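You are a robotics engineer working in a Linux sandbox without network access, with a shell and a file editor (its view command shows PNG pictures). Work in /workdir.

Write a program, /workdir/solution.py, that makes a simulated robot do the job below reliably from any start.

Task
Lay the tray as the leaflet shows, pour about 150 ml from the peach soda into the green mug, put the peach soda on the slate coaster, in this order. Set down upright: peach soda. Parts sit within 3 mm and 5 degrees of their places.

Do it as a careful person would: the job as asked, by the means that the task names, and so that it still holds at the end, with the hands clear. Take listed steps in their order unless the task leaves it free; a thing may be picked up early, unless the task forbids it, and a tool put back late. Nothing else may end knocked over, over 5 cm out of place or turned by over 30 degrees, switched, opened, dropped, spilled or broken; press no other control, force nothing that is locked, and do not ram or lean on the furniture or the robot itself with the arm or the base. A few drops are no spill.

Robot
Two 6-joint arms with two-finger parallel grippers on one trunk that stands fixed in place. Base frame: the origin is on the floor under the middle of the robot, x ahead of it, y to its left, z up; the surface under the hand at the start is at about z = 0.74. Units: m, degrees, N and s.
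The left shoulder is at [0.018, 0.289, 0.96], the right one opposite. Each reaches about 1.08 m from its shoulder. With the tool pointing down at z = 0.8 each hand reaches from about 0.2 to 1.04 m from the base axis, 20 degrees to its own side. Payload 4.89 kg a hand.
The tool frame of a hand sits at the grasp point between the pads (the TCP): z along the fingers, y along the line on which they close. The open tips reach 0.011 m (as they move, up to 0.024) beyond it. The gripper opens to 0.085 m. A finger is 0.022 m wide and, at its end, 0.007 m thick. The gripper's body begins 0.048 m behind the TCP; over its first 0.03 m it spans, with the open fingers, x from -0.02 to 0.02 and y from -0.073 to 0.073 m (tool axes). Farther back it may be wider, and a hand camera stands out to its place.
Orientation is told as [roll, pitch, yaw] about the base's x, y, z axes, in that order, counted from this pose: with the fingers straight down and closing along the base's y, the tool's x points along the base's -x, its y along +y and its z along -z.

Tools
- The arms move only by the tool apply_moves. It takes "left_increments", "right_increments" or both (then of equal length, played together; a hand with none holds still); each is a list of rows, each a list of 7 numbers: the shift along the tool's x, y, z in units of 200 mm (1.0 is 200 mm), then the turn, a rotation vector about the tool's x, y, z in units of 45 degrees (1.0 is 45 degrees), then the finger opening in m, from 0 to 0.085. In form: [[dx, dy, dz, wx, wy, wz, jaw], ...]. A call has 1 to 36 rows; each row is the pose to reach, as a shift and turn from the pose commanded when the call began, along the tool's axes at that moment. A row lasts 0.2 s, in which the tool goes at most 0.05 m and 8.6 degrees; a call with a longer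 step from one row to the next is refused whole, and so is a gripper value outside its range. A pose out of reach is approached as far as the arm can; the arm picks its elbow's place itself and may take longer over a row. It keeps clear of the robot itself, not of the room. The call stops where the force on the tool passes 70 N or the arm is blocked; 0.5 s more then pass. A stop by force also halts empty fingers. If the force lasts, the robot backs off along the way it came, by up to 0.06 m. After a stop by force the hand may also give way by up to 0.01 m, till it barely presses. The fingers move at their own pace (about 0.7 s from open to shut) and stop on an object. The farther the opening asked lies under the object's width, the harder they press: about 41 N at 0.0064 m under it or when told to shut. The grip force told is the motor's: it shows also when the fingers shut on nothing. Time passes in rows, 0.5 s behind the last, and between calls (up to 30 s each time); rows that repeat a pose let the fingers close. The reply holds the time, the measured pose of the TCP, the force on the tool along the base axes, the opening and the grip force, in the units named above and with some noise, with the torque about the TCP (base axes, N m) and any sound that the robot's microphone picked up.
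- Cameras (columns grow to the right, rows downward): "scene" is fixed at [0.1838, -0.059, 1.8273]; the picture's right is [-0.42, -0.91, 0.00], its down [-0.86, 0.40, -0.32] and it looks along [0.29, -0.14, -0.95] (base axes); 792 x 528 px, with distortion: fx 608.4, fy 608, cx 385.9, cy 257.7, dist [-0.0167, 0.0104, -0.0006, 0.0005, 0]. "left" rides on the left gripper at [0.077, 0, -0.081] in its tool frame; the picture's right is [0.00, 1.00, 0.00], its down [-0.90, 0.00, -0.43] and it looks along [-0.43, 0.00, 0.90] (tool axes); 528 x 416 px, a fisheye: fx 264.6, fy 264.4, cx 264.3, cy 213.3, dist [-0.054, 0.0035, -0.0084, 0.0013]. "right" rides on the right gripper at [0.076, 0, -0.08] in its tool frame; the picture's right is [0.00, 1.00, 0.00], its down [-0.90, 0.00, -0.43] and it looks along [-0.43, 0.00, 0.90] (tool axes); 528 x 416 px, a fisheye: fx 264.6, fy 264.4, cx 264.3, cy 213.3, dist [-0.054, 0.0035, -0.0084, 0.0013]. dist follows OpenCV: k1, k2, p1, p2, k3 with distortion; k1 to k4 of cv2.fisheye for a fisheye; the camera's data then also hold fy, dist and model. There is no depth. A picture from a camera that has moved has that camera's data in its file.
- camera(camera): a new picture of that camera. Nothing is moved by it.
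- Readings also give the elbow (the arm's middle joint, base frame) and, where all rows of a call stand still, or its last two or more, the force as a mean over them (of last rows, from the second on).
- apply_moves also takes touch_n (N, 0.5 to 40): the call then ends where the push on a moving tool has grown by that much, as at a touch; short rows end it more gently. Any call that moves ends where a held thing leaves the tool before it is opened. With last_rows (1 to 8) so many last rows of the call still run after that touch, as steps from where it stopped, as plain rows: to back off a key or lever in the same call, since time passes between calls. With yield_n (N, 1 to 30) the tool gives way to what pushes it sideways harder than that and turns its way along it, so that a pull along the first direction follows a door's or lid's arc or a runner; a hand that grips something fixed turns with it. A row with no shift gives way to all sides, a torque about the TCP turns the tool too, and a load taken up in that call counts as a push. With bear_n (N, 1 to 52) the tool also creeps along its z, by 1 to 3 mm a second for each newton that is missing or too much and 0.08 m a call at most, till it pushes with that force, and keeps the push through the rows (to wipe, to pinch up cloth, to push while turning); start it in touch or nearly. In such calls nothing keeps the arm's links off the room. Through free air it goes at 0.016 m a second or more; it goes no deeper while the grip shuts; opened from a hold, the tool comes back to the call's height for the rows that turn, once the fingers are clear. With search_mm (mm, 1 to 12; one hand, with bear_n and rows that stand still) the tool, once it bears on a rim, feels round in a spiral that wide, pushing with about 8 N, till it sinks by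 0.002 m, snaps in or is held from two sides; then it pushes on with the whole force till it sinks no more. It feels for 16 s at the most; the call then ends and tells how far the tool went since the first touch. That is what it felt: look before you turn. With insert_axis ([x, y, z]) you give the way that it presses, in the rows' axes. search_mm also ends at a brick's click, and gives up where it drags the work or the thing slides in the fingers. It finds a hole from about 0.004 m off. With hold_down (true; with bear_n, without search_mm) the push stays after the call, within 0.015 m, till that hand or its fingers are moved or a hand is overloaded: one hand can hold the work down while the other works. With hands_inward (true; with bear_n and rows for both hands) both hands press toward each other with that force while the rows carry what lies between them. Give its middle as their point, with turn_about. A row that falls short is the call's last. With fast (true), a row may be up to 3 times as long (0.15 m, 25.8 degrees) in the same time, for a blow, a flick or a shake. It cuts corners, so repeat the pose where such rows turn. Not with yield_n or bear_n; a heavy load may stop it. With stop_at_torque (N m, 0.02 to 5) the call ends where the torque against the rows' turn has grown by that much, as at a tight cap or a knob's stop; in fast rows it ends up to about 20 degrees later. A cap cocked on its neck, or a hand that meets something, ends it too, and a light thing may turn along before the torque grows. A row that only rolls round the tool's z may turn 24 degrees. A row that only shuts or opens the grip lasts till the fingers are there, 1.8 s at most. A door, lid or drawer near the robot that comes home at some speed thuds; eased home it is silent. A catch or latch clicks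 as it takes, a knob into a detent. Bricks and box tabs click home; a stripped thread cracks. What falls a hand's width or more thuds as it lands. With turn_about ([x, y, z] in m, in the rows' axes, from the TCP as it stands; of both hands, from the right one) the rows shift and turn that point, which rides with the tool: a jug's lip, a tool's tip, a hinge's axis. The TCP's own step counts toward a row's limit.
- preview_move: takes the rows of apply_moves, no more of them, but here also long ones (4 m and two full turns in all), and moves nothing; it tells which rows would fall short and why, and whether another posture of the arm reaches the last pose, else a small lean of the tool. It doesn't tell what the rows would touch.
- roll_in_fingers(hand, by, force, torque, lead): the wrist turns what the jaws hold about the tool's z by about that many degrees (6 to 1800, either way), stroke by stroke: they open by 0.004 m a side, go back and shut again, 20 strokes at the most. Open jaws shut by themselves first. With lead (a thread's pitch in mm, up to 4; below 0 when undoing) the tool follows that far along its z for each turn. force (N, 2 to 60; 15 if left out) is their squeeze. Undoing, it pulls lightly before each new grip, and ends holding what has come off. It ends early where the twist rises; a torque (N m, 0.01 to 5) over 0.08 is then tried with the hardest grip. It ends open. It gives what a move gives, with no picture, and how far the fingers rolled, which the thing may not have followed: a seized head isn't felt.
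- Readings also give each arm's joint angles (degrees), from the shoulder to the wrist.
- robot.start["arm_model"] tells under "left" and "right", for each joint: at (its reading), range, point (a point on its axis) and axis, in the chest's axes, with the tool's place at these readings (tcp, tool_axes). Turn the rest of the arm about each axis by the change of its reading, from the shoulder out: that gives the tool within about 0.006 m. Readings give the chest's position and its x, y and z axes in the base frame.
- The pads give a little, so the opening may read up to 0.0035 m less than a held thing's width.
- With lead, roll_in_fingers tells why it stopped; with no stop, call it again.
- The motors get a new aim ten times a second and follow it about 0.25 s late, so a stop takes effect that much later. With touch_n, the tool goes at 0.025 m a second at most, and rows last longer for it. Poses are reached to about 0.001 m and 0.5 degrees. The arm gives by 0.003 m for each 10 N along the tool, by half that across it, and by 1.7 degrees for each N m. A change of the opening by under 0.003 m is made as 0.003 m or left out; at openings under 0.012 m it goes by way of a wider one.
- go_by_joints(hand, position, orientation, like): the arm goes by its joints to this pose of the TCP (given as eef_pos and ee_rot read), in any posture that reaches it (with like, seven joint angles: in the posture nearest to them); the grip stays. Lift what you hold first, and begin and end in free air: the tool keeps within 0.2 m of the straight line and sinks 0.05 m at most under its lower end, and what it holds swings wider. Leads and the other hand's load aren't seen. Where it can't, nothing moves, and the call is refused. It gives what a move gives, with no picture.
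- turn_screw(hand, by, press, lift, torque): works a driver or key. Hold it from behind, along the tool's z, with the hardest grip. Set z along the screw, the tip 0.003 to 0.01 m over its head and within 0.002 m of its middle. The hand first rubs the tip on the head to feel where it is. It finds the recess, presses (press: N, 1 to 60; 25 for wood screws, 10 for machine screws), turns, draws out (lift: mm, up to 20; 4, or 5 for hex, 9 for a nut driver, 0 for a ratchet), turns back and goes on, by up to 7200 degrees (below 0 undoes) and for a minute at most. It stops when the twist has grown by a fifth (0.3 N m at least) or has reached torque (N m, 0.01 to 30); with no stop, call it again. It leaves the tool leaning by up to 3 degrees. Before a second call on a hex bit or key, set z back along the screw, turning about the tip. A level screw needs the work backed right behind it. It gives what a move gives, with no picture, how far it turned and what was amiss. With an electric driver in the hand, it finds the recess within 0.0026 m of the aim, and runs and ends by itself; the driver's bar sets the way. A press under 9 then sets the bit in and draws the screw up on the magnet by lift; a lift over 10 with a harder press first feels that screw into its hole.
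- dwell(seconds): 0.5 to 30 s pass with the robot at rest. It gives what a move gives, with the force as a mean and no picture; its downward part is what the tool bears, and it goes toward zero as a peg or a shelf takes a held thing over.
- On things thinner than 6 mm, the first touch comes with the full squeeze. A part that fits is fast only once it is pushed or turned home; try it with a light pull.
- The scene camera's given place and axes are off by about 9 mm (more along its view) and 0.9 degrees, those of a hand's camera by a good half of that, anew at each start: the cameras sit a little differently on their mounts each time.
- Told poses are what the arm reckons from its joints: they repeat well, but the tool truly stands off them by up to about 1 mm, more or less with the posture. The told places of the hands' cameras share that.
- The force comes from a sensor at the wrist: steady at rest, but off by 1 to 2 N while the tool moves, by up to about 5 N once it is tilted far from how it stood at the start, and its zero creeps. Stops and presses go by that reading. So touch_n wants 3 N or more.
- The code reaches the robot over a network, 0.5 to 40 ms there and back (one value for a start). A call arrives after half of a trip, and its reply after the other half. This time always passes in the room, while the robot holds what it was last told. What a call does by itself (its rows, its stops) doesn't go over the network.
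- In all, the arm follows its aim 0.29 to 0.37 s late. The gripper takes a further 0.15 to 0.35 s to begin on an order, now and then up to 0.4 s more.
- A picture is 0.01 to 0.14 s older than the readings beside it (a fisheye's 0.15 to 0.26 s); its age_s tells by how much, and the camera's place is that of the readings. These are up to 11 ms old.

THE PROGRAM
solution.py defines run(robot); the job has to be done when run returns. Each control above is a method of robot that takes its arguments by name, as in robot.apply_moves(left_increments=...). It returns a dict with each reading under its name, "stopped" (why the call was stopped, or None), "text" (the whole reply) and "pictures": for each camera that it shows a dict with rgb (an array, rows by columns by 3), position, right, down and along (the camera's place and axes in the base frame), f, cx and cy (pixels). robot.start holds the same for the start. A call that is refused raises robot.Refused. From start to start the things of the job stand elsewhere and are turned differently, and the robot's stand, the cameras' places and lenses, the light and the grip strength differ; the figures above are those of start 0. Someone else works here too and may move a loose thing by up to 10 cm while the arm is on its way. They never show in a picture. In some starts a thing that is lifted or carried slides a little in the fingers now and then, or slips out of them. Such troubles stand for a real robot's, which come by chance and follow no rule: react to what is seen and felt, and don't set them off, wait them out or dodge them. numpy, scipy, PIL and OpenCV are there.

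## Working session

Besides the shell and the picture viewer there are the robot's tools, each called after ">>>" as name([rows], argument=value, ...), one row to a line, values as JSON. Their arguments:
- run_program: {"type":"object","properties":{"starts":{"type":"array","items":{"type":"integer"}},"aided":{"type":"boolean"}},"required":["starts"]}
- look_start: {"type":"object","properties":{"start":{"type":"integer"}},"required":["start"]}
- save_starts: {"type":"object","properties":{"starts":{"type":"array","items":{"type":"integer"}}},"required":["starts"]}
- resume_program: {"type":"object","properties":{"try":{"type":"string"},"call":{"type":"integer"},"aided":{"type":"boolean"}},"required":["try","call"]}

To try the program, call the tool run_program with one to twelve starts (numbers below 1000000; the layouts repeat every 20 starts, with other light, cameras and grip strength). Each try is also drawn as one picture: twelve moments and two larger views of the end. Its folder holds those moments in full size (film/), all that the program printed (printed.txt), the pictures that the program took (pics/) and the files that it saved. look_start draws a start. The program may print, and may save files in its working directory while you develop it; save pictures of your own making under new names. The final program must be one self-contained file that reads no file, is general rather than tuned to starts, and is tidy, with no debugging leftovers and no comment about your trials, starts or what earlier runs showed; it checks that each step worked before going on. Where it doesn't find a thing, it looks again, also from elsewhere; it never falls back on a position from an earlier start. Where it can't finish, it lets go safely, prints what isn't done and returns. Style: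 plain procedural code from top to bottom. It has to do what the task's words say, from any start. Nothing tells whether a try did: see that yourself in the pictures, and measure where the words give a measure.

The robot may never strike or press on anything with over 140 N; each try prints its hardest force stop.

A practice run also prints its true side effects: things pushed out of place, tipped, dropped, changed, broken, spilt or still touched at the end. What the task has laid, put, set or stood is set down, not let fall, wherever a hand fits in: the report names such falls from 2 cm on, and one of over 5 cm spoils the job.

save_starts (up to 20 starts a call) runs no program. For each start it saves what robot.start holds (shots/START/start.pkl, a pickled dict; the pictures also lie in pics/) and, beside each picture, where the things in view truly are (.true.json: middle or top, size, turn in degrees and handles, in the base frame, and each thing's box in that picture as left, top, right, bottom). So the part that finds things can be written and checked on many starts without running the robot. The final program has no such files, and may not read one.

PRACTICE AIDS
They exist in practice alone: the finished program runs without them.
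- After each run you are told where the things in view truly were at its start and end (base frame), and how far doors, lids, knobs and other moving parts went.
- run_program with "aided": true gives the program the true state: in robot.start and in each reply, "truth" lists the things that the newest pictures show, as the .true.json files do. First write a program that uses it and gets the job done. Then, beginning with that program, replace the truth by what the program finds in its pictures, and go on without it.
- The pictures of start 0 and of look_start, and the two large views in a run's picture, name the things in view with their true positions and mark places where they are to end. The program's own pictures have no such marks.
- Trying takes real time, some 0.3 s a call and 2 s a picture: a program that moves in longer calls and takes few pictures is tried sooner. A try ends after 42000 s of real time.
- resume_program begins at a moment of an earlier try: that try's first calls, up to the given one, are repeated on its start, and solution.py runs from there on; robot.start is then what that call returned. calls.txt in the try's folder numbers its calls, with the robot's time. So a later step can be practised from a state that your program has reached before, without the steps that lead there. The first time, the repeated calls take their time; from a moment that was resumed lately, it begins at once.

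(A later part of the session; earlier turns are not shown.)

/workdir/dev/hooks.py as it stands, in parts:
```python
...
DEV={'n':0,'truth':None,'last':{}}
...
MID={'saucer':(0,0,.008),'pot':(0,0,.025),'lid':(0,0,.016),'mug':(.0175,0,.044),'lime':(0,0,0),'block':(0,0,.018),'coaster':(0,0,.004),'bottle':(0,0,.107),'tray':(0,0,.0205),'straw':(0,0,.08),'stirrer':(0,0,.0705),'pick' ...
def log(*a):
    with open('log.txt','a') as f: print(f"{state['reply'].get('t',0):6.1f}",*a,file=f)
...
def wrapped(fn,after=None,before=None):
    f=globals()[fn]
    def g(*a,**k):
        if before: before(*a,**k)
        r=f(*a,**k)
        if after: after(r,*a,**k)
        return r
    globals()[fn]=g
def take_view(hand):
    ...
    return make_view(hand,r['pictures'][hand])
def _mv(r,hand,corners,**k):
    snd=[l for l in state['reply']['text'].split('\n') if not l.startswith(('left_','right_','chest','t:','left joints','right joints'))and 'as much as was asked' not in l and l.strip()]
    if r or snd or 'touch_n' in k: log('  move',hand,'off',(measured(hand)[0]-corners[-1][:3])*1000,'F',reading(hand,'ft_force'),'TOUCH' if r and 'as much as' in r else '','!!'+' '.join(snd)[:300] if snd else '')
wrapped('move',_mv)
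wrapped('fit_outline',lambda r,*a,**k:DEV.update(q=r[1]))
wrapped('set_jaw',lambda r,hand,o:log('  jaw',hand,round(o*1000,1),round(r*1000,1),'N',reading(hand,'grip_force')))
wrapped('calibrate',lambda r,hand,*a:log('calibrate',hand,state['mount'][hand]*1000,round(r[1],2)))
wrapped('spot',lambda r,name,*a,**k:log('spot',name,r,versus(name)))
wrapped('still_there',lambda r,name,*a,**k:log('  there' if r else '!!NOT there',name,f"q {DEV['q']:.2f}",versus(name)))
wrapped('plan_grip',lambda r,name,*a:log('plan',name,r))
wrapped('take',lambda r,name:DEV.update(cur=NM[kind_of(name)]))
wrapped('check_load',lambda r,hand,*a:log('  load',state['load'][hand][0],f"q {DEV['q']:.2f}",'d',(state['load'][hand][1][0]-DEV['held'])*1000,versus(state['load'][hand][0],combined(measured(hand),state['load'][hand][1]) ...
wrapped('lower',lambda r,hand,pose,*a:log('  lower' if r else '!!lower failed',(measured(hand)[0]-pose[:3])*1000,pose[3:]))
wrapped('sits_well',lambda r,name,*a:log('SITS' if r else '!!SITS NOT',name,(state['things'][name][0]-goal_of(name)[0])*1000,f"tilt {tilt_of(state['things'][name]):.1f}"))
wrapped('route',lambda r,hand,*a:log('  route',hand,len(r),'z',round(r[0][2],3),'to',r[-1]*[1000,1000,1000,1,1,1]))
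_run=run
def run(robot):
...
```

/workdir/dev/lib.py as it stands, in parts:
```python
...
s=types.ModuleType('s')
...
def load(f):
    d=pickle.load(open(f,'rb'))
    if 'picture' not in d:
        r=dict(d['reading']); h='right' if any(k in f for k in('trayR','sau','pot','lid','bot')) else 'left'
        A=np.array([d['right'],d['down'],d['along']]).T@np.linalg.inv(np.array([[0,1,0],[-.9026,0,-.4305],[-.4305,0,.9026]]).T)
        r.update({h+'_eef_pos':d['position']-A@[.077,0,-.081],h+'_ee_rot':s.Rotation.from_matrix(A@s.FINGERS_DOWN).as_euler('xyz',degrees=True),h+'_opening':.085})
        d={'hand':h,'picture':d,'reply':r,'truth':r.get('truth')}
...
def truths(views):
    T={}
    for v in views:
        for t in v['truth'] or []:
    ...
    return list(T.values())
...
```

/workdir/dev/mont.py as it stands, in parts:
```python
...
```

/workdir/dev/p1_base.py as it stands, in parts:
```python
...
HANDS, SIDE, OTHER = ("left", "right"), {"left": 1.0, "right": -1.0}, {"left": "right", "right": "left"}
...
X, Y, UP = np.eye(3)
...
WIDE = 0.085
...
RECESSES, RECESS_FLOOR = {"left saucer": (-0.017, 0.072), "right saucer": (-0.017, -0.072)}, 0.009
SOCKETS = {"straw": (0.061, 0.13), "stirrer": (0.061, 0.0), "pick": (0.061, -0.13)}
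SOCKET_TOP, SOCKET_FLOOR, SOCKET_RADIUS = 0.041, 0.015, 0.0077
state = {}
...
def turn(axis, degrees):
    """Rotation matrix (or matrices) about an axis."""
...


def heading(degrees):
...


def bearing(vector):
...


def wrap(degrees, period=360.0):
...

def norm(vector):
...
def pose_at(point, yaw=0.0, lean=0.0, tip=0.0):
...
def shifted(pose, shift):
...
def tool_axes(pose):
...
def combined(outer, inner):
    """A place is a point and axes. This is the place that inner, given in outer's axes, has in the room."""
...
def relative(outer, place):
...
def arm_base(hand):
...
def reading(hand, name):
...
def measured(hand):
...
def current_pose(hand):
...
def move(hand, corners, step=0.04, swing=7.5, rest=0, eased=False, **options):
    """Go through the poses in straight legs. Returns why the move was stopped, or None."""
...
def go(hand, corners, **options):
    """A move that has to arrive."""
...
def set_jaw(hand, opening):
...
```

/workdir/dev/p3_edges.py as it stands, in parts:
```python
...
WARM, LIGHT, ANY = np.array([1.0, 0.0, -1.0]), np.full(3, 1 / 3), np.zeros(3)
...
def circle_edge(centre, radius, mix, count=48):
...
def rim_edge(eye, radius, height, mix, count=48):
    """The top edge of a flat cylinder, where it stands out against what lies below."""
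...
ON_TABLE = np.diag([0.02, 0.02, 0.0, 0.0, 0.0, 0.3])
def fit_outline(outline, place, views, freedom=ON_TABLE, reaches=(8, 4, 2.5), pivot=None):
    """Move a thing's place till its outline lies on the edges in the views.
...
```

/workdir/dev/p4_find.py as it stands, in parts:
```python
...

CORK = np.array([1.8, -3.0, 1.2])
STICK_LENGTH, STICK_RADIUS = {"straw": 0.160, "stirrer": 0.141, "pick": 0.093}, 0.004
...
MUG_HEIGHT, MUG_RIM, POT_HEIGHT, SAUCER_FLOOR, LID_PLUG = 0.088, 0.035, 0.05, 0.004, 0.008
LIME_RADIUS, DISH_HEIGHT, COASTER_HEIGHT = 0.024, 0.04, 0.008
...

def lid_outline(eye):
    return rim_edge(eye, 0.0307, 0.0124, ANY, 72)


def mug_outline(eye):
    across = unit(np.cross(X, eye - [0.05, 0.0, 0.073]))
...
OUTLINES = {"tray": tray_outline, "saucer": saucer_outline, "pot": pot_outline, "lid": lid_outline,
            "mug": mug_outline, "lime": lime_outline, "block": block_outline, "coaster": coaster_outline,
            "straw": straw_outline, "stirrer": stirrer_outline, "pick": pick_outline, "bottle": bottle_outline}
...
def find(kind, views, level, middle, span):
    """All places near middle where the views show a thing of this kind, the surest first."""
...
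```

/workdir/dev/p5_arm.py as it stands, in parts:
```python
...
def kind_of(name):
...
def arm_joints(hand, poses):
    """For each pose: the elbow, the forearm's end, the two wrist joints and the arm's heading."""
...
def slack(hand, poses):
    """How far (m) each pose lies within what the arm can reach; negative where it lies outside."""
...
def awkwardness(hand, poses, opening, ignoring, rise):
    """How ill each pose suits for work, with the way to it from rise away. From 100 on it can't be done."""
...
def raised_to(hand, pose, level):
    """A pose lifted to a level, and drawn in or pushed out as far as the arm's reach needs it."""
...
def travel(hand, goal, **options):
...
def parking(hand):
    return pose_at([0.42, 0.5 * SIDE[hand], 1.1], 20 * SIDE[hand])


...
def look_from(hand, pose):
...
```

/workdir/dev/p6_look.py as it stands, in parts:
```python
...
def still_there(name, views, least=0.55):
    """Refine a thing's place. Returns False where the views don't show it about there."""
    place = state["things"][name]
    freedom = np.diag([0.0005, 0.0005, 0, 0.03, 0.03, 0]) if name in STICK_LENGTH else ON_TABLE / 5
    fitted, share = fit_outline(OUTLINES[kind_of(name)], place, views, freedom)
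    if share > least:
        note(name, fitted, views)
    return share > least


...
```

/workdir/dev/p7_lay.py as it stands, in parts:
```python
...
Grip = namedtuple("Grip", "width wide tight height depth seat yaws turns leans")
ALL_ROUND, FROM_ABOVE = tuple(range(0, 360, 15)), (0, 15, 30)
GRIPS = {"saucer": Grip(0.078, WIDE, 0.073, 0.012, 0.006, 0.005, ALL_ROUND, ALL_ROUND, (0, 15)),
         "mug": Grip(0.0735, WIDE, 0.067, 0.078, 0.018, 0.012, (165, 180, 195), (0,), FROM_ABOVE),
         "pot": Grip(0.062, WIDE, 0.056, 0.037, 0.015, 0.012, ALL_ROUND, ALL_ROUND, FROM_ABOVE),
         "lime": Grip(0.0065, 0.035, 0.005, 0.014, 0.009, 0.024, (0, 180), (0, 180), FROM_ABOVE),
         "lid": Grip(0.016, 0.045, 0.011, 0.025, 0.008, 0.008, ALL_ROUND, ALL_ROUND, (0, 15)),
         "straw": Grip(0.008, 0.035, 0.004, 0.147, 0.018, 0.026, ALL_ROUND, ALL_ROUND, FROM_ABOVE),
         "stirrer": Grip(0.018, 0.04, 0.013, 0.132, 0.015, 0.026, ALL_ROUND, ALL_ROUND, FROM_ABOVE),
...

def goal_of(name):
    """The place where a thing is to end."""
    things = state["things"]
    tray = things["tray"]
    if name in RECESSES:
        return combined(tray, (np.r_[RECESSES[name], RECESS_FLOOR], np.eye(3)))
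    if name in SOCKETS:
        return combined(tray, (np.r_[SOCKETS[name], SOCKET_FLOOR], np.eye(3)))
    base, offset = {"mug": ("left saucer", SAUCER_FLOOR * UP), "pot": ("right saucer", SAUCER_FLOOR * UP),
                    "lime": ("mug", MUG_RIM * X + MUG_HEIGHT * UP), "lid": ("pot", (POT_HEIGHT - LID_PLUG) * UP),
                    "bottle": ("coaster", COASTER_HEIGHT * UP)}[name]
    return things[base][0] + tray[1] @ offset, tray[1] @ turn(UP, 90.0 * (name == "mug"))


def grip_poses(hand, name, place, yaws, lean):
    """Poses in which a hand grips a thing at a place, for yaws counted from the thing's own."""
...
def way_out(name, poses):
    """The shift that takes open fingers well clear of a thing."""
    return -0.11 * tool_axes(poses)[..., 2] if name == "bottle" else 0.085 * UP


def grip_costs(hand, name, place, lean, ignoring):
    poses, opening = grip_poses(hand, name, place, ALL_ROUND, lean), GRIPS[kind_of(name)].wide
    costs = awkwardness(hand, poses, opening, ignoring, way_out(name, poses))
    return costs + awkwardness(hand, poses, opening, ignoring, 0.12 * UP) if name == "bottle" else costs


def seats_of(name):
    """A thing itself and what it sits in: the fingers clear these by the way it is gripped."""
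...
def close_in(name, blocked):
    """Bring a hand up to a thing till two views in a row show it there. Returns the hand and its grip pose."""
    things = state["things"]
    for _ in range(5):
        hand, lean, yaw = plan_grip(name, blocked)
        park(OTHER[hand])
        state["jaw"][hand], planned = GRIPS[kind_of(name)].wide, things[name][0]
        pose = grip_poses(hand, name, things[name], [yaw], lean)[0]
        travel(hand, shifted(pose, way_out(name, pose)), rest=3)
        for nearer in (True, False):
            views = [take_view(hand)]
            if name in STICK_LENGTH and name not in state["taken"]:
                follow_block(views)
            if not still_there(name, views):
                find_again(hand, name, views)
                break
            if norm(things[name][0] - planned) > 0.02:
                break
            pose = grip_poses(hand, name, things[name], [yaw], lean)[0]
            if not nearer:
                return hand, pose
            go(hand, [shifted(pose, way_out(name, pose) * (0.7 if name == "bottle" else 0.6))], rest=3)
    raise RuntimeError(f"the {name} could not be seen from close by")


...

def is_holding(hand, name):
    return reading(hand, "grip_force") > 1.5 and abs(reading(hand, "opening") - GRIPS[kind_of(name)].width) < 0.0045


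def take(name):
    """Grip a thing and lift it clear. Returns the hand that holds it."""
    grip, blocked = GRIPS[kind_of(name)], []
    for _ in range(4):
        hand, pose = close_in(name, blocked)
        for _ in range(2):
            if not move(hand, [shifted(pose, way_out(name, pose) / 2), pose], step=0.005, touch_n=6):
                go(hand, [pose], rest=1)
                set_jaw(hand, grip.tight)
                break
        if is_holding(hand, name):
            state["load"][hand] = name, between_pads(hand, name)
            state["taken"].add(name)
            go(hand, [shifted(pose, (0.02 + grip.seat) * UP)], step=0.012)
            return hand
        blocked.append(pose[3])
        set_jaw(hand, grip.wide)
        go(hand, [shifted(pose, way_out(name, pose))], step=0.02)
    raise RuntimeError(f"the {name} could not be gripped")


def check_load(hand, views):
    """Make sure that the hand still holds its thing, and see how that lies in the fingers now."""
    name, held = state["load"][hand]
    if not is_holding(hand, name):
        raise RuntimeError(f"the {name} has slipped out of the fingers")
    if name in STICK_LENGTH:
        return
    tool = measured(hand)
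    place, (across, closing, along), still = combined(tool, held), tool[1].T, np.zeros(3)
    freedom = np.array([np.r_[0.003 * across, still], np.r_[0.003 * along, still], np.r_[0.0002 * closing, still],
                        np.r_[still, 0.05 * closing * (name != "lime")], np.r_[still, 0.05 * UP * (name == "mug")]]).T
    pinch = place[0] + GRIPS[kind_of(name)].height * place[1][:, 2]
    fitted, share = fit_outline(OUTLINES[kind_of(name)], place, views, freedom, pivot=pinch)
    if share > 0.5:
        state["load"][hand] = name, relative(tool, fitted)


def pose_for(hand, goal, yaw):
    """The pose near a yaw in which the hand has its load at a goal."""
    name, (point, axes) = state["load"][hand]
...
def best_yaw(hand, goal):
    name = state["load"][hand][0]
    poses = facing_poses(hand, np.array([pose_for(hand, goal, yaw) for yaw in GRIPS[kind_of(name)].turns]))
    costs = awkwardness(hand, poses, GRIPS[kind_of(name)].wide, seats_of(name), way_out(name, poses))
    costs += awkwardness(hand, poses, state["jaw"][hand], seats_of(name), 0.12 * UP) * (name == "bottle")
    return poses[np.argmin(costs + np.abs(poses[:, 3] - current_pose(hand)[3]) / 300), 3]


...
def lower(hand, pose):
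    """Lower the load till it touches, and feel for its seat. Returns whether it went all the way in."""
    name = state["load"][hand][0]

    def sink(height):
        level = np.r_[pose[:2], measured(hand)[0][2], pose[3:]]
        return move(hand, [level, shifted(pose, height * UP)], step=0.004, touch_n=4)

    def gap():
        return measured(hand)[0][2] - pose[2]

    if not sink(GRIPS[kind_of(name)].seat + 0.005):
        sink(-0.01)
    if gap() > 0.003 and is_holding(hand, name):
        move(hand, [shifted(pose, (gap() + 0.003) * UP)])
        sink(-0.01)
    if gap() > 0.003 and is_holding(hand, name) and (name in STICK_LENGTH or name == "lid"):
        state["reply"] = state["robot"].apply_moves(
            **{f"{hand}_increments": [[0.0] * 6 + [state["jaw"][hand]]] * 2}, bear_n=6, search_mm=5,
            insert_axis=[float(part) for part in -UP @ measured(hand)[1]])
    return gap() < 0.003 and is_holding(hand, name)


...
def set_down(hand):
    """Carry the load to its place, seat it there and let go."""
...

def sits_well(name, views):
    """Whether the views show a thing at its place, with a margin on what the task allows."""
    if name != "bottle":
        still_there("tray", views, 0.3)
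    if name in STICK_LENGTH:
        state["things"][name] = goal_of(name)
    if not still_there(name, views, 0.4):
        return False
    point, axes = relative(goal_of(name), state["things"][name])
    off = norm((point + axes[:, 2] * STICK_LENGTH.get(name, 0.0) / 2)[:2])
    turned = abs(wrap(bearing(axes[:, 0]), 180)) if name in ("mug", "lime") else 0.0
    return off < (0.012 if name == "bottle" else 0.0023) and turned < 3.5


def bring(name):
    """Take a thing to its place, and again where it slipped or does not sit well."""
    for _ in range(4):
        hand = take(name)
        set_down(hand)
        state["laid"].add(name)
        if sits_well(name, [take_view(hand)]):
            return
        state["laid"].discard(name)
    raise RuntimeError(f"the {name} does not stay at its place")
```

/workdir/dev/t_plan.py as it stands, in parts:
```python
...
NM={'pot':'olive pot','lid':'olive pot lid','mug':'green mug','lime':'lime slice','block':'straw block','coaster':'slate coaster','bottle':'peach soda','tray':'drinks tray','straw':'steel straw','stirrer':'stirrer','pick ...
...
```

View /tmp/a.png

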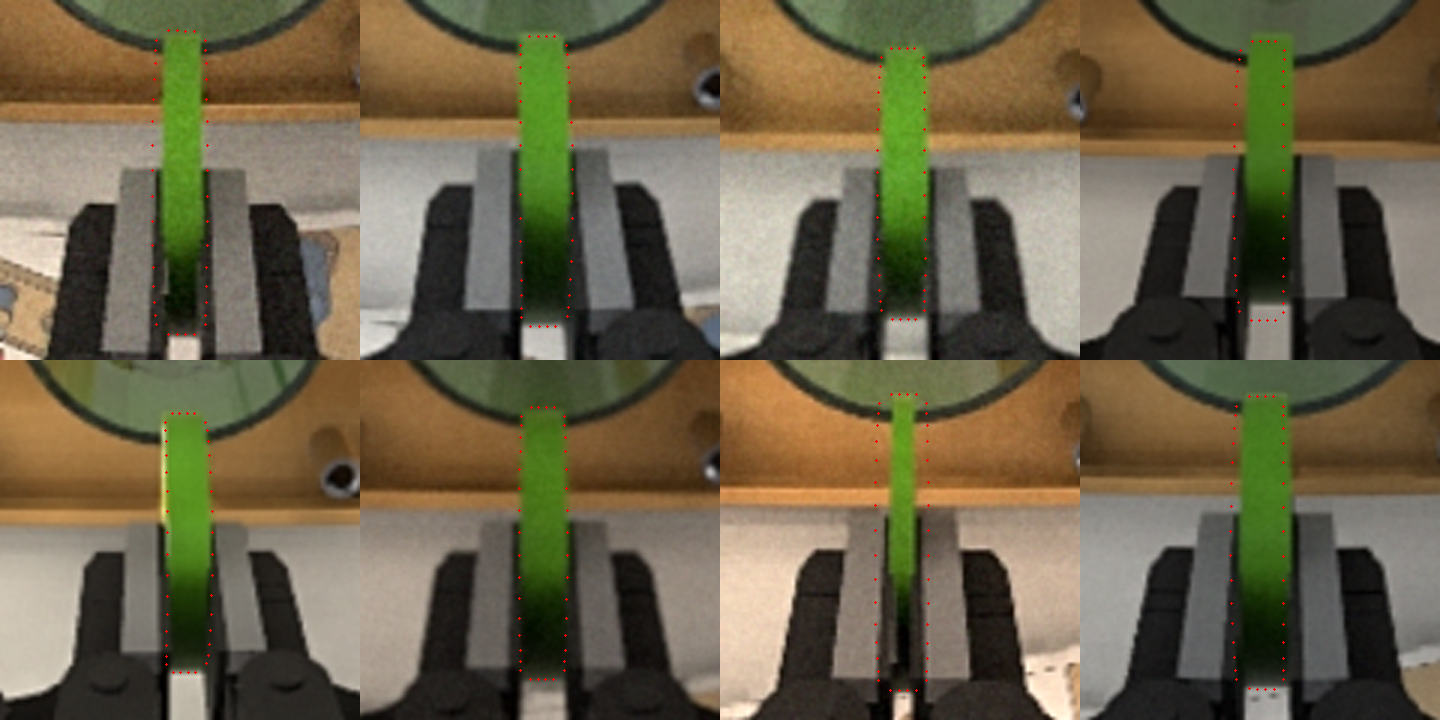

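```bash
cd /workdir/dev; python3 - <<'EOF'
def sub(f,old,new):
    t=open(f).read(); assert t.count(old)==1,(f,old); open(f,'w').write(t.replace(old,new))
def fn(f,name,new):
    t=open(f).read(); a=t.index(f"def {name}("); b=t.find("\n\n\n",a); b=len(t)-1 if b<0 else b
    open(f,'w').write(t[:a]+new.strip('\n')+t[b:])
open('ed.py','w').write('''def sub(f,old,new):
    t=open(f).read(); assert t.count(old)==1,(f,old,t.count(old)); open(f,'w').write(t.replace(old,new))
def fn(f,name,new):
    t=open(f).read(); a=t.index(f"\\ndef {name}(")+1; b=t.find("\\n\\n\\n",a); b=len(t)-1 if b<0 else b
    open(f,'w').write(t[:a]+new.strip('\\n')+t[b:] if new.strip() else t[:a]+t[b+3:])
''')
fn('p4_find.py','lid_outline','''
def lid_outline(eye):
    lower = circle_edge(LID_PLUG * UP, 0.031, WOOD, 72)
    return np.r_[rim_edge(eye, 0.031, 0.014, ANY, 72), lower[lower[:, 2] @ eye > 0.031]]
''')
sub('p4_find.py','CORK = np.array([1.8, -3.0, 1.2])','CORK, WOOD = np.array([1.8, -3.0, 1.2]), np.array([1.1, 0.0, -0.6])')
sub('p6_look.py','''    freedom = np.diag([0.0005, 0.0005, 0, 0.03, 0.03, 0]) if name in STICK_LENGTH else ON_TABLE / 5
''','''    freedom = ON_TABLE / 5 + np.diag([0, 0, 0.0005 * (name == "bottle"), 0, 0, 0])
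    if name in STICK_LENGTH:
        freedom = np.diag([0.0005, 0.0005, 0, 0.03, 0.03, 0])
''')
f='p7_lay.py'
sub(f,'Grip(0.0065, 0.035, 0.005,','Grip(0.0067, 0.035, 0.0063,'); sub(f,'Grip(0.008, 0.035, 0.004,','Grip(0.008, 0.035, 0.003,')
fn(f,'goal_of','''
def goal_of(name):
    """The place where a thing is to end."""
    things = state["things"]
    tray = things["tray"]
    if name in RECESSES:
        return combined(tray, (np.r_[RECESSES[name], RECESS_FLOOR], np.eye(3)))
    if name in SOCKETS:
        return combined(tray, (np.r_[SOCKETS[name], SOCKET_FLOOR], np.eye(3)))
    base, offset = BASES[name]
    point = (things[base][0] + goal_of(base)[0]) / 2 if base in RECESSES else things[base][0]
    return point + tray[1] @ offset, tray[1] @ turn(UP, 90.0 * (name == "mug"))
''')
sub(f,'''(65,))}
''','''(65,))}
BASES = {"mug": ("left saucer", SAUCER_FLOOR * UP), "pot": ("right saucer", SAUCER_FLOOR * UP),
         "lime": ("mug", MUG_RIM * X + MUG_HEIGHT * UP), "lid": ("pot", (POT_HEIGHT - LID_PLUG) * UP),
         "bottle": ("coaster", COASTER_HEIGHT * UP)}
''')
fn(f,'is_holding','''
def is_holding(hand, name):
    return reading(hand, "grip_force") > 0.6 and abs(reading(hand, "opening") - GRIPS[kind_of(name)].width) < 0.0045


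def squeeze(hand, name):
    """Shut the jaws on a thing. The lime's grip is so light that the jaws may stop short of it at first."""
    grip = GRIPS[kind_of(name)]
    set_jaw(hand, grip.tight)
    for _ in range(12):
        if name != "lime" or reading(hand, "grip_force") > 1.4:
            return
        set_jaw(hand, grip.width + 0.007)
        set_jaw(hand, grip.tight)
''')
sub(f,'''                set_jaw(hand, grip.tight)
                break''','''                squeeze(hand, name)
                break''')
fn(f,'check_load','''
def check_load(hand, views):
    """Make sure that the hand still holds its thing, and see whether that has slid down in the fingers."""
    name, held = state["load"][hand]
    if not is_holding(hand, name):
        raise RuntimeError(f"the {name} has slipped out of the fingers")
    if name in STICK_LENGTH:
        return
    tool = measured(hand)
    place, closing, still = combined(tool, held), tool[1][:, 1], np.zeros(3)
    freedom = np.array([np.r_[0.004 * UP, still], np.r_[0.001 * closing, still],
                        np.r_[still, 0.02 * closing * (name != "lime")], np.r_[still, 0.03 * UP * (name == "mug")]]).T
    height = GRIPS[kind_of(name)].height
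    pinch = place[0] + height * place[1][:, 2]
    (point, axes), share = fit_outline(OUTLINES[kind_of(name)], place, views, freedom, (12, 5, 2.5), pinch)
    slide = point + height * axes[:, 2] - pinch
    if share > 0.45 and slide[2] < -0.0015:
        state["load"][hand] = name, relative(tool, (point - (slide @ closing) * closing, axes))
''')
sub(f,'''    if not sink(GRIPS[kind_of(name)].seat + 0.005):
        sink(-0.01)''','''    deepest = -0.002 if name == "lime" else -0.01
    if not sink(GRIPS[kind_of(name)].seat + 0.005):
        sink(deepest)''')
sub(f,'''        sink(-0.01)
    if gap() > 0.003 and is_holding(hand, name) and (name''','''        sink(deepest)
    if gap() > 0.003 and is_holding(hand, name) and (name''')
t=open(f).read().replace("gap() > 0.003","gap() > play").replace("return gap() < 0.003","return gap() < play").replace('''    deepest = -0.002 if name == "lime" else -0.01
''','''    deepest, play = -0.002 if name == "lime" else -0.01, max(GRIPS[kind_of(name)].seat / 2, 0.003)
''');open(f,'w').write(t)
fn(f,'sits_well','''
def misplacement(name, views):
    """How far the views show a thing from its place, in parts of what the task allows."""
    if name != "bottle":
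        still_there("tray", views, 0.3)
    if name in STICK_LENGTH:
        state["things"][name] = goal_of(name)
    if not still_there(name, views, 0.4):
        return np.inf
    point, axes = relative(goal_of(name), state["things"][name])
    off = norm((point + axes[:, 2] * STICK_LENGTH.get(name, 0.0) / 2)[:2])
    turned = abs(wrap(bearing(axes[:, 0]), 180)) if name in ("mug", "lime") else 0.0
    return max(off / (0.02 if name == "bottle" else 0.003), turned / 5)


def straighten(hand, name):
    """Stand a stick that leans in its socket upright, by shutting the jaws on it along its lean."""
    grip, yaw = GRIPS[name], current_pose(hand)[3]
    along = bearing(state["things"][name][1][:, 2]) + 90
    poses = grip_poses(hand, name, goal_of(name), ALL_ROUND, 0)
    costs = awkwardness(hand, poses, grip.wide, [name], way_out(name, poses))
    pose = poses[np.argmin(costs + np.abs(wrap(poses[:, 3] - along, 180)) / 5 + np.abs(poses[:, 3] - yaw) / 200)]
    if costs.min() < 100:
        state["jaw"][hand] = grip.wide
        travel(hand, shifted(pose, 0.06 * UP))
        if not move(hand, [pose], step=0.005, touch_n=5):
            set_jaw(hand, grip.width - 0.002)
            set_jaw(hand, grip.width + 0.004)
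            set_jaw(hand, grip.wide)
        go(hand, [shifted(pose, 0.06 * UP)], step=0.02, rest=3)
''')
fn(f,'bring','''
def bring(name):
    """Take a thing to its place, and again where it slipped or does not sit well."""
    for allowed in (0.6, 0.7, 0.85, 1.0):
        hand = take(name)
        set_down(hand)
        state["laid"].add(name)
        error = misplacement(name, [take_view(hand)])
        for _ in range(8 * (name in STICK_LENGTH)):
            if 0.65 < error < 2:
                straighten(hand, name)
                error = misplacement(name, [take_view(hand)])
        if error < (2 if name in STICK_LENGTH else allowed):
            return
        state["laid"].discard(name)
    raise RuntimeError(f"the {name} does not stay at its place")
''')
sub('p9_run.py','sits_well(','misplacement(')
sub('hooks.py',"wrapped('sits_well',lambda r,name,*a:log('SITS' if r else '!!SITS NOT',name,","wrapped('misplacement',lambda r,name,*a:log('SITS' if r<.6 else '!!SITS NOT',name,round(r,2),")
sub('hooks.py',"def _mv(r,hand,corners,**k):\n",'''def _mv(r,hand,corners,**k):
    DEV['truth']=state['reply'].get('truth')
    if hand in state['load']:
        n,held=state['load'][hand]; c=combined(measured(hand),held); c=c[0]+c[1]@MID[kind_of(n)]
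        L=[t for t in DEV['truth'] or [] if t['name']==NM[kind_of(n)] and 'centre' in t]
        if L:
            t=min(L,key=lambda t:norm(t['centre']-c)); d=(t['centre']-measured(hand)[0])@measured(hand)[1]*1000
            if DEV.get('inhand',(0,))[0]==n and norm(d-DEV['inhand'][1])>1.9: log('!!SLID',n,d-DEV['inhand'][1],'ttilt',t['tilt'])
            DEV['inhand']=n,d
    elif not state['load']: DEV.pop('inhand',0)
''')
sub('hooks.py',"_run=run",'''wrapped('ml_in_mug',lambda r,*a:log('  ML',round(r,1),'real',round(time.time()-DEV['t0'])))
wrapped('tilt_bottle',lambda r,h,y,a,b,**k:log('  tilt',round(b,1),'real',round(time.time()-DEV['t0'])))
DEV['t0']=time.time()
_run=run''')
open('slipdata.py','w').write('''
_bring=bring
def bring(name):
    if name in BASES and BASES[name][0] not in state['laid']: return
    try: _bring(name)
    except RuntimeError as e:
        log('!!FAILED',name,e); print('FAILED',name,e)
        for hand in list(state['load']):
            if is_holding(hand,name): raise
            state['load'].pop(hand); state['jaw'][hand]=WIDE; p=measured(hand)[0]; log('!!SLIP at',p*1000); take_view(hand)
            for dy,yaw in((0,0),(.08,-60),(-.08,60)):
                look_from(hand,raised_to(hand,pose_at([p[0],p[1]+dy,.9],yaw),1.05)); log('!!lies',[t for t in DEV['truth'] or [] if t['name']==NM[kind_of(name)]])
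''')
EOF
./build.sh hooks.py slipdata.py; (OMP_NUM_THREADS=1 python3 t_plan.py 0 > /tmp/p0 & OMP_NUM_THREADS=1 python3 t_plan.py 1 > /tmp/p1; wait); cat /tmp/p0 /tmp/p1 | sort | cut -c1-250
```

```text
1436 ../solution.py
21 | righ l15 -60>-30 c1,1 z82v | pick l15 0>-30 c0,0 z94v | bott r65 60>-15 c2,0 z97 pour 50 z97 w110[ 7.  11.  21.1] 1s
22 | bott r65 -30>0 c0,0 z97 pour 50 z97 w110[ 7.  11.  21.1] 1s
23 | bott r65 75>-15 c2,0 z97 pour 50 z97 w110[ 7.  11.  21.1] 1s
24 | pick l15 0>-30 c0,0 z92v | bott r65 -15>0 c0,0 z97 pour 50 z97 w110[ 7.  11.  21.1] 1s
25 | bott r65 75>-15 c2,0 z97 pour 50 z97 w110[ 7.  11.  21.1] 1s
26 | bott r65 75>15 c2,0 z97 pour 60 z97 w110[ 7.  11.  21.1] 1s
27 FAIL bottle no hand can bring the bottle to its place 1s
28 FAIL bottle there is no clear way for the left hand 1s
29 | righ l15 -45>-30 c0,1 z82 | pick l15 0>-30 c0,0 z96v | bott r65 -15>0 c0,0 z97 pour 50 z97 w110[ 7.  11.  21.1] 1s
30 | lime r15 36>-0 c0,0 z94 | bott r65 75>-30 c6,0 z97 pour 50 z97v w110[ 7.  11.  21.1] 1s
31 | bott r65 75>-15 c1,0 z97 pour 50 z97 w110[ 7.  11.  21.1] 1s
32 | bott r65 75>0 c2,0 z97 pour 60 z97 w110[ 7.  11.  21.1] 1s
33 | bott r65 60>-15 c2,0 z97 pour 50 z97 w110[ 7.  11.  21.1] 1s
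34 FAIL bottle there is no clear way for the left hand 1s
35 | pick l15 0>-30 c0,0 z92v | bott r65 -15>0 c0,0 z97 pour 50 z97 w110[ 7.  11.  21.1] 1s
36 | lid l15 -30>-30 c0,0 z89 | bott r65 -15>0 c1,0 z97 pour 50 z97 w110[ 7.  11.  21.1] 1s
37 | bott r65 15>-15 c0,0 z97 pour 50 z97 w110[ 7.  11.  21.1] 1s
38 | bott r65 60>-15 c2,0 z97 pour 50 z97 w110[ 7.  11.  21.1] 1s
39 | bott r65 75>0 c3,0 z97 pour 50 z97 w110[ 7.  11.  21.1] 1s
40 | lid r15 -135>15 c1,0 z89 | bott r65 45>60 c2,1 z97v pour 50 z97v w110[ 7.  11.  21.1] 1s
```

```bash
cd /workdir/dev
cat > /tmp/c.py <<'EOF'
import sys; sys.path.insert(0,'/workdir/dev')
from lib import *
np.set_printoptions(precision=0)
B=[]
for d in sorted(glob.glob('/workdir/runs/00[56]_*')):
    T=truths([load(f'{d}/right{k}.pkl') for k in range(2)]); B.append((d[-2:],[t['centre'][:2] for n in('peach soda','slate coaster') for t in T if t['name']==n]))
print(B)
for nm,(b,c) in B:
  if nm in('27','28','34'):
    print(nm,b,c)
    for back in (0,.03,.06,.11):
      for up in (0,.12):
        P=s.grip_poses('right','bottle',(np.r_[b,.74],np.eye(3)),range(-90,136,15),65); P[:,:3]+=-back*s.tool_axes(P)[:,:,2]+[0,0,up]
        print(back,up,s.slack('right',P)*1000)
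P=s.grip_poses('right','bottle',(np.r_[.377,-.294,.74],np.eye(3)),range(-90,136,15),65)
el,end,kn,wr,fa=s.arm_joints('right',P); out=end-s.arm_base('right')
print(np.c_[P[:,3],fa,s.norm(out)*1000,(out*s.heading(fa)).sum(1)*1000,wr*1000,kn*1000,-100*(s.tool_axes(P)[:,:,2]*s.heading(fa+90)).sum(1)])
EOF
OMP_NUM_THREADS=1 python3 /tmp/c.py
```

```text
[('21', [[0.536, -0.417], [0.71, -0.457]]), ('22', [[0.643, -0.406], [0.76, -0.332]]), ('23', [[0.561, -0.349], [0.679, -0.312]]), ('24', [[0.739, -0.404], [0.83, -0.286]]), ('25', [[0.5, -0.282], [0.628, -0.239]]), ('26', [[0.539, -0.298], [0.701, -0.203]]), ('27', [[0.446, -0.522], [0.68, -0.431]]), ('28', [[0.377, -0.294], [0.522, -0.358]]), ('29', [[0.653, -0.35], [0.887, -0.338]]), ('30', [[0.477, -0.317], [0.619, -0.387]]), ('31', [[0.467, 0.07], [0.69, -0.359]]), ('32', [[0.543, -0.282], [0.704, -0.237]]), ('33', [[0.546, -0.37], [0.704, -0.364]]), ('34', [[0.462, -0.409], [0.713, -0.381]]), ('35', [[0.775, -0.458], [0.688, -0.279]]), ('36', [[0.635, -0.333], [0.84, -0.301]]), ('37', [[0.711, -0.184], [0.692, -0.332]]), ('38', [[0.547, -0.392], [0.679, -0.414]]), ('39', [[0.477, -0.263], [0.818, -0.286]]), ('40', [[0.587, -0.585], [0.573, -0.443]])]
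27 [0.446, -0.522] [0.68, -0.431]
0 0 [ -35.  -21.   -7.  -44.  -80. -112. -144. -136.  -60.   21.    3.  -16.  -35.  -53.  -72.  -91.]
0 0.12 [ -35.  -21.  -32.  -82. -133. -171. -159.  -88.   -7.   23.    3.  -16.  -35.  -53.  -72.  -91.]
0.03 0 [ -35.  -27.  -22.  -65. -110. -175. -213. -142.  -51.   15.   -3.  -21.  -38.  -56.  -73.  -91.]
0.03 0.12 [ -35.  -27.  -39.  -97. -164. -191. -164.  -86.   -3.   15.   -3.  -21.  -38.  -56.  -73.  -91.]
0.06 0 [ -33.  -31.  -36.  -85. -145. -270. -188. -128.  -40.    7.   -9.  -25.  -42.  -58.  -75.  -92.]
0.06 0.12 [ -33.  -31.  -43. -109. -189. -270. -188.  -88.  -18.    7.   -9.  -25.  -42.  -58.  -75.  -92.]
0.11 0 [ -29.  -35.  -54. -114. -218. -270. -218.  -98.  -54.   -6.  -18.  -32.  -46.  -61.  -77.  -93.]
0.11 0.12 [ -29.  -35.  -38. -115. -218. -270. -218.  -86.  -54.   -6.  -18.  -32.  -46.  -61.  -77.  -93.]
28 [0.377, -0.294] [0.522, -0.358]
0 0 [   5.  -19.  -33.  -77.  -96. -105. -129. -252. -246. -190. -123.  -47.   -5.  -21.  -38.  -54.]
0 0.12 [   5.  -19.  -33.  -77.  -96. -118. -189. -252. -246. -156.  -72.    5.   -5.  -21.  -38.  -54.]
0.03 0 [   8.  -13.  -38.  -94. -121. -132. -162. -245. -239. -163. -109.  -34.  -13.  -27.  -42.  -57.]
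0.03 0.12 [   8.  -13.  -38.  -94. -121. -132. -210. -245. -239. -163.  -68.   -1.  -13.  -27.  -42.  -57.]
0.06 0 [   2.   -7.  -43. -108. -145. -159. -214. -235. -229. -176.  -94.  -19.  -20.  -32.  -45.  -59.]
0.06 0.12 [   2.   -7.  -43. -108. -145. -159. -214. -235. -229. -176.  -63.  -10.  -20.  -32.  -45.  -59.]
0.11 0 [  -5.    5.  -54. -126. -179. -202. -212. -215. -214. -189.  -66.  -24.  -30.  -39.  -50.  -63.]
0.11 0.12 [  -5.    5.  -54. -126. -179. -202. -212. -215. -214. -189.  -47.  -24.  -30.  -39.  -50.  -63.]
34 [0.462, -0.409] [0.713, -0.381]
0 0 [ -27.  -35.  -23.   -1.  -38.  -75. -105. -136. -138.  -65.   16.    6.  -14.  -33.  -51.  -70.]
0 0.12 [ -27.  -35.  -23.  -25.  -74. -125. -164. -161.  -96.  -14.   26.    6.  -14.  -33.  -51.  -70.]
0.03 0 [ -23.  -34.  -29.  -16.  -59. -104. -162. -202. -149.  -58.   17.   -1.  -19.  -36.  -54.  -72.]
0.03 0.12 [ -23.  -34.  -29.  -32.  -89. -153. -196. -164.  -92.   -5.   17.   -1.  -19.  -36.  -54.  -72.]
0.06 0 [ -18.  -33.  -32.  -30.  -78. -132. -268. -196. -135.  -47.    9.   -7.  -23.  -40.  -56.  -73.]
0.06 0.12 [ -18.  -33.  -32.  -35.  -99. -178. -268. -196.  -95.   -0.    9.   -7.  -23.  -40.  -56.  -73.]
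0.11 0 [ -10.  -28.  -35.  -60. -105. -217. -266. -220. -104.  -23.   -4.  -16.  -30.  -45.  -60.  -75.]
0.11 0.12 [ -10.  -28.  -35.  -60. -106. -217. -266. -220.  -93.    3.   -4.  -16.  -30.  -45.  -60.  -75.]
[[ -90.   31.  389.  386.  377.  -71.  936.  320. -106. 1010.   77.]
 [ -75.   35.  329.  327.  319.  -78.  936.  253. -124.  994.   85.]
 [ -60.   37.  259.  259.  265. -101.  936.  188. -159.  960.   90.]
 [ -45.   37.  209.  202.  219. -136.  936.  143. -193.  906.   90.]
 [ -30.   33.  187.  161.  184. -182.  936.  124. -221.  866.   80.]
 [ -15.   22.  157.  112.  161. -236.  936.  115. -255.  850.   54.]
 [   0.   -5.  121.   41.  154. -294.  936.  112. -291.  846.   -7.]
 [  15.  -56.  116.  -82.  161. -352.  936.  116. -284.  879.  -86.]
 [  30.  -83.   87.  -76.  184. -406.  936.  175. -330. 1001.  -83.]
 [  45.  -66.   40.   14.  219. -452.  936.  188. -380.  998.  -84.]
 [  60.  -56.  107.   98.  265. -487.  936.  225. -427. 1005.  -81.]
 [  75.  -48.  183.  175.  319. -510.  936.  276. -461. 1012.  -76.]
 [  90.  -41.  252.  246.  377. -517.  936.  333. -479. 1017.  -69.]
 [ 105.  -34.  315.  309.  435. -510.  936.  391. -480. 1021.  -60.]
 [ 120.  -27.  370.  364.  489. -487.  936.  445. -465. 1023.  -50.]
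 [ 135.  -20.  416.  411.  535. -452.  936.  492. -436. 1025.  -38.]]
```

```bash
cd /workdir/dev; python3 - <<'EOF'
from ed import *
f='p7_lay.py'
sub(f,'return -0.11 * tool_axes(poses)[..., 2] if','return 0.125 * UP - 0.03 * tool_axes(poses)[..., 2] if')
sub(f,'''    costs = awkwardness(hand, poses, opening, ignoring, way_out(name, poses))
    return costs + awkwardness(hand, poses, opening, ignoring, 0.12 * UP) if name == "bottle" else costs
''','''    return awkwardness(hand, poses, opening, ignoring, way_out(name, poses))
''')
sub(f,''' * (0.7 if name == "bottle" else 0.6))''',''' * 0.6)''')
sub(f,'''    costs += awkwardness(hand, poses, state["jaw"][hand], seats_of(name), 0.12 * UP) * (name == "bottle")
''','')
sub('p5_arm.py','pose_at([0.42, 0.5 * SIDE[hand], 1.1], 20 * SIDE[hand])','pose_at([0.36, 0.7 * SIDE[hand], 1.1], 30 * SIDE[hand])')
EOF
cat > /tmp/c.py <<'EOF'
import sys; sys.path.insert(0,'/workdir/dev')
from lib import *
s.state.update(things={},load={},jaw=dict.fromkeys(s.HANDS,.085))
for x in np.arange(.3,.66,.025):
    l=''
    for y in np.arange(.1,-.72,-.025):
        c=[s.grip_costs(h,'bottle',(np.r_[x,y,.74],np.eye(3)),65,[]).min() for h in s.HANDS]
        l+='R' if c[1]<100 else 'l' if c[0]<100 else '.'
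    print(round(x,3),l)
print(s.slack('right',s.parking('right')[None]),s.arm_joints('right',s.parking('right')[None]))
EOF
OMP_NUM_THREADS=1 python3 /tmp/c.py;  (OMP_NUM_THREADS=1 python3 t_plan.py 0 > /tmp/p0 & OMP_NUM_THREADS=1 python3 t_plan.py 1 > /tmp/p1; wait); cat /tmp/p0 /tmp/p1 | sort | cut -c1-250
```

```text
0.3 RRRRRRRRRllllllllRRlRllRlRRlRR..R
0.325 RRRRRRRRRRRRRlllRRllRlRRlRRlRR..R
0.35 RRRRRRRRRRRRRllRRRlRRlRRlRRllRR..
0.375 RRRRRRRRRRRRlllRRllRRlRRlRRllRRR.
0.4 RRRRRRRRRRRRRRRRllRRllRRllRR..RR.
0.425 RRRRRRRRRRRRRRRRlRRRlRRRlRRRRRRRR
0.45 RRRRRRRRRRRRRRRRRRRRRRRRRRRRRRRRR
0.475 RRRRRRRRRRRRRRRRRRRRRRRRRRRRRRRRR
0.5 RRRRRRRRRRRRRRRRRRRRRRRRRRRRRRRRR
0.525 RRRRRRRRRRRRRRRRRRRRRRRRRRRRRRRRR
0.55 RRRRRRRRRRRRRRRRRRRRRRRRRRRRRRRRR
0.575 RRRRRRRRRRRRRRRRRRRRRRRRRRRRRRRRR
0.6 RRRRRRRRRRRRRRRRRRRRRRRRRRRRRRRRR
0.625 RRRRRRRRRRRRRRRRRRRRRRRRRRRRRRRRR
0.65 RRRRRRRRRRRRRRRRRRRRRRRRRRRRRRRRR
[0.09] (array([[ 0.01, -0.33,  1.37]]), array([[ 0.2 , -0.67,  1.34]]), array([[ 0.31, -0.61,  1.34]]), array([[ 0.36, -0.7 ,  1.34]]), array([-61.98]))
21 | righ l15 -60>-30 c1,1 z82v | pick l15 0>-30 c0,0 z94v | bott r65 -45>-15 c1,0 z97 pour 50 z97 w110[ 7.  11.  21.1] 1s
22 | bott r65 -15>0 c0,0 z97 pour 50 z97 w110[ 7.  11.  21.1] 1s
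23 | bott r65 -30>0 c0,0 z97 pour 50 z97 w110[ 7.  11.  21.1] 1s
24 | pick l15 0>-30 c0,0 z92v | bott r65 -15>0 c0,0 z97 pour 50 z97 w110[ 7.  11.  21.1] 1s
25 | bott r65 75>0 c1,0 z97 pour 50 z97 w110[ 7.  11.  21.1] 1s
26 | bott r65 -30>15 c1,0 z97 pour 60 z97 w110[ 7.  11.  21.1] 1s
27 | bott r65 45>-15 c1,0 z97 pour 50 z99v w110[ 7.  11.  21.1] 1s
28 | bott l65 -75>-30 c0,0 z95v pour -50 z97 w110[  7.  -11.   21.1] 1s
29 | righ l15 -45>-30 c0,1 z82 | pick l15 0>-30 c0,0 z96v | bott r65 -0>0 c0,0 z97 pour 50 z97 w110[ 7.  11.  21.1] 1s
30 | bott r65 75>-15 c1,0 z97 pour 50 z97v w110[ 7.  11.  21.1] 1s
31 | bott r65 45>0 c0,0 z97 pour 50 z97 w110[ 7.  11.  21.1] 1s
32 | bott r65 -30>0 c1,0 z97 pour 60 z97 w110[ 7.  11.  21.1] 1s
33 | bott r65 -30>0 c1,0 z97 pour 50 z97 w110[ 7.  11.  21.1] 1s
34 | bott r65 60>0 c1,0 z97 pour 50 z97v w110[ 7.  11.  21.1] 1s
35 | pick l15 0>-30 c0,0 z92v | bott r65 -15>0 c0,0 z97 pour 50 z97 w110[ 7.  11.  21.1] 1s
36 | lid l15 -30>-30 c0,0 z89 | bott r65 0>0 c0,0 z97 pour 50 z97 w110[ 7.  11.  21.1] 1s
37 | bott r65 15>0 c0,0 z97 pour 50 z97 w110[ 7.  11.  21.1] 1s
38 | bott r65 60>-15 c1,0 z97 pour 50 z97 w110[ 7.  11.  21.1] 1s
39 | bott r65 75>0 c1,0 z97 pour 50 z97 w110[ 7.  11.  21.1] 1s
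40 | lid r15 -135>15 c1,0 z89 | bott r65 -30>-45 c1,0 z97v pour 50 z97v w110[ 7.  11.  21.1] 1s
```

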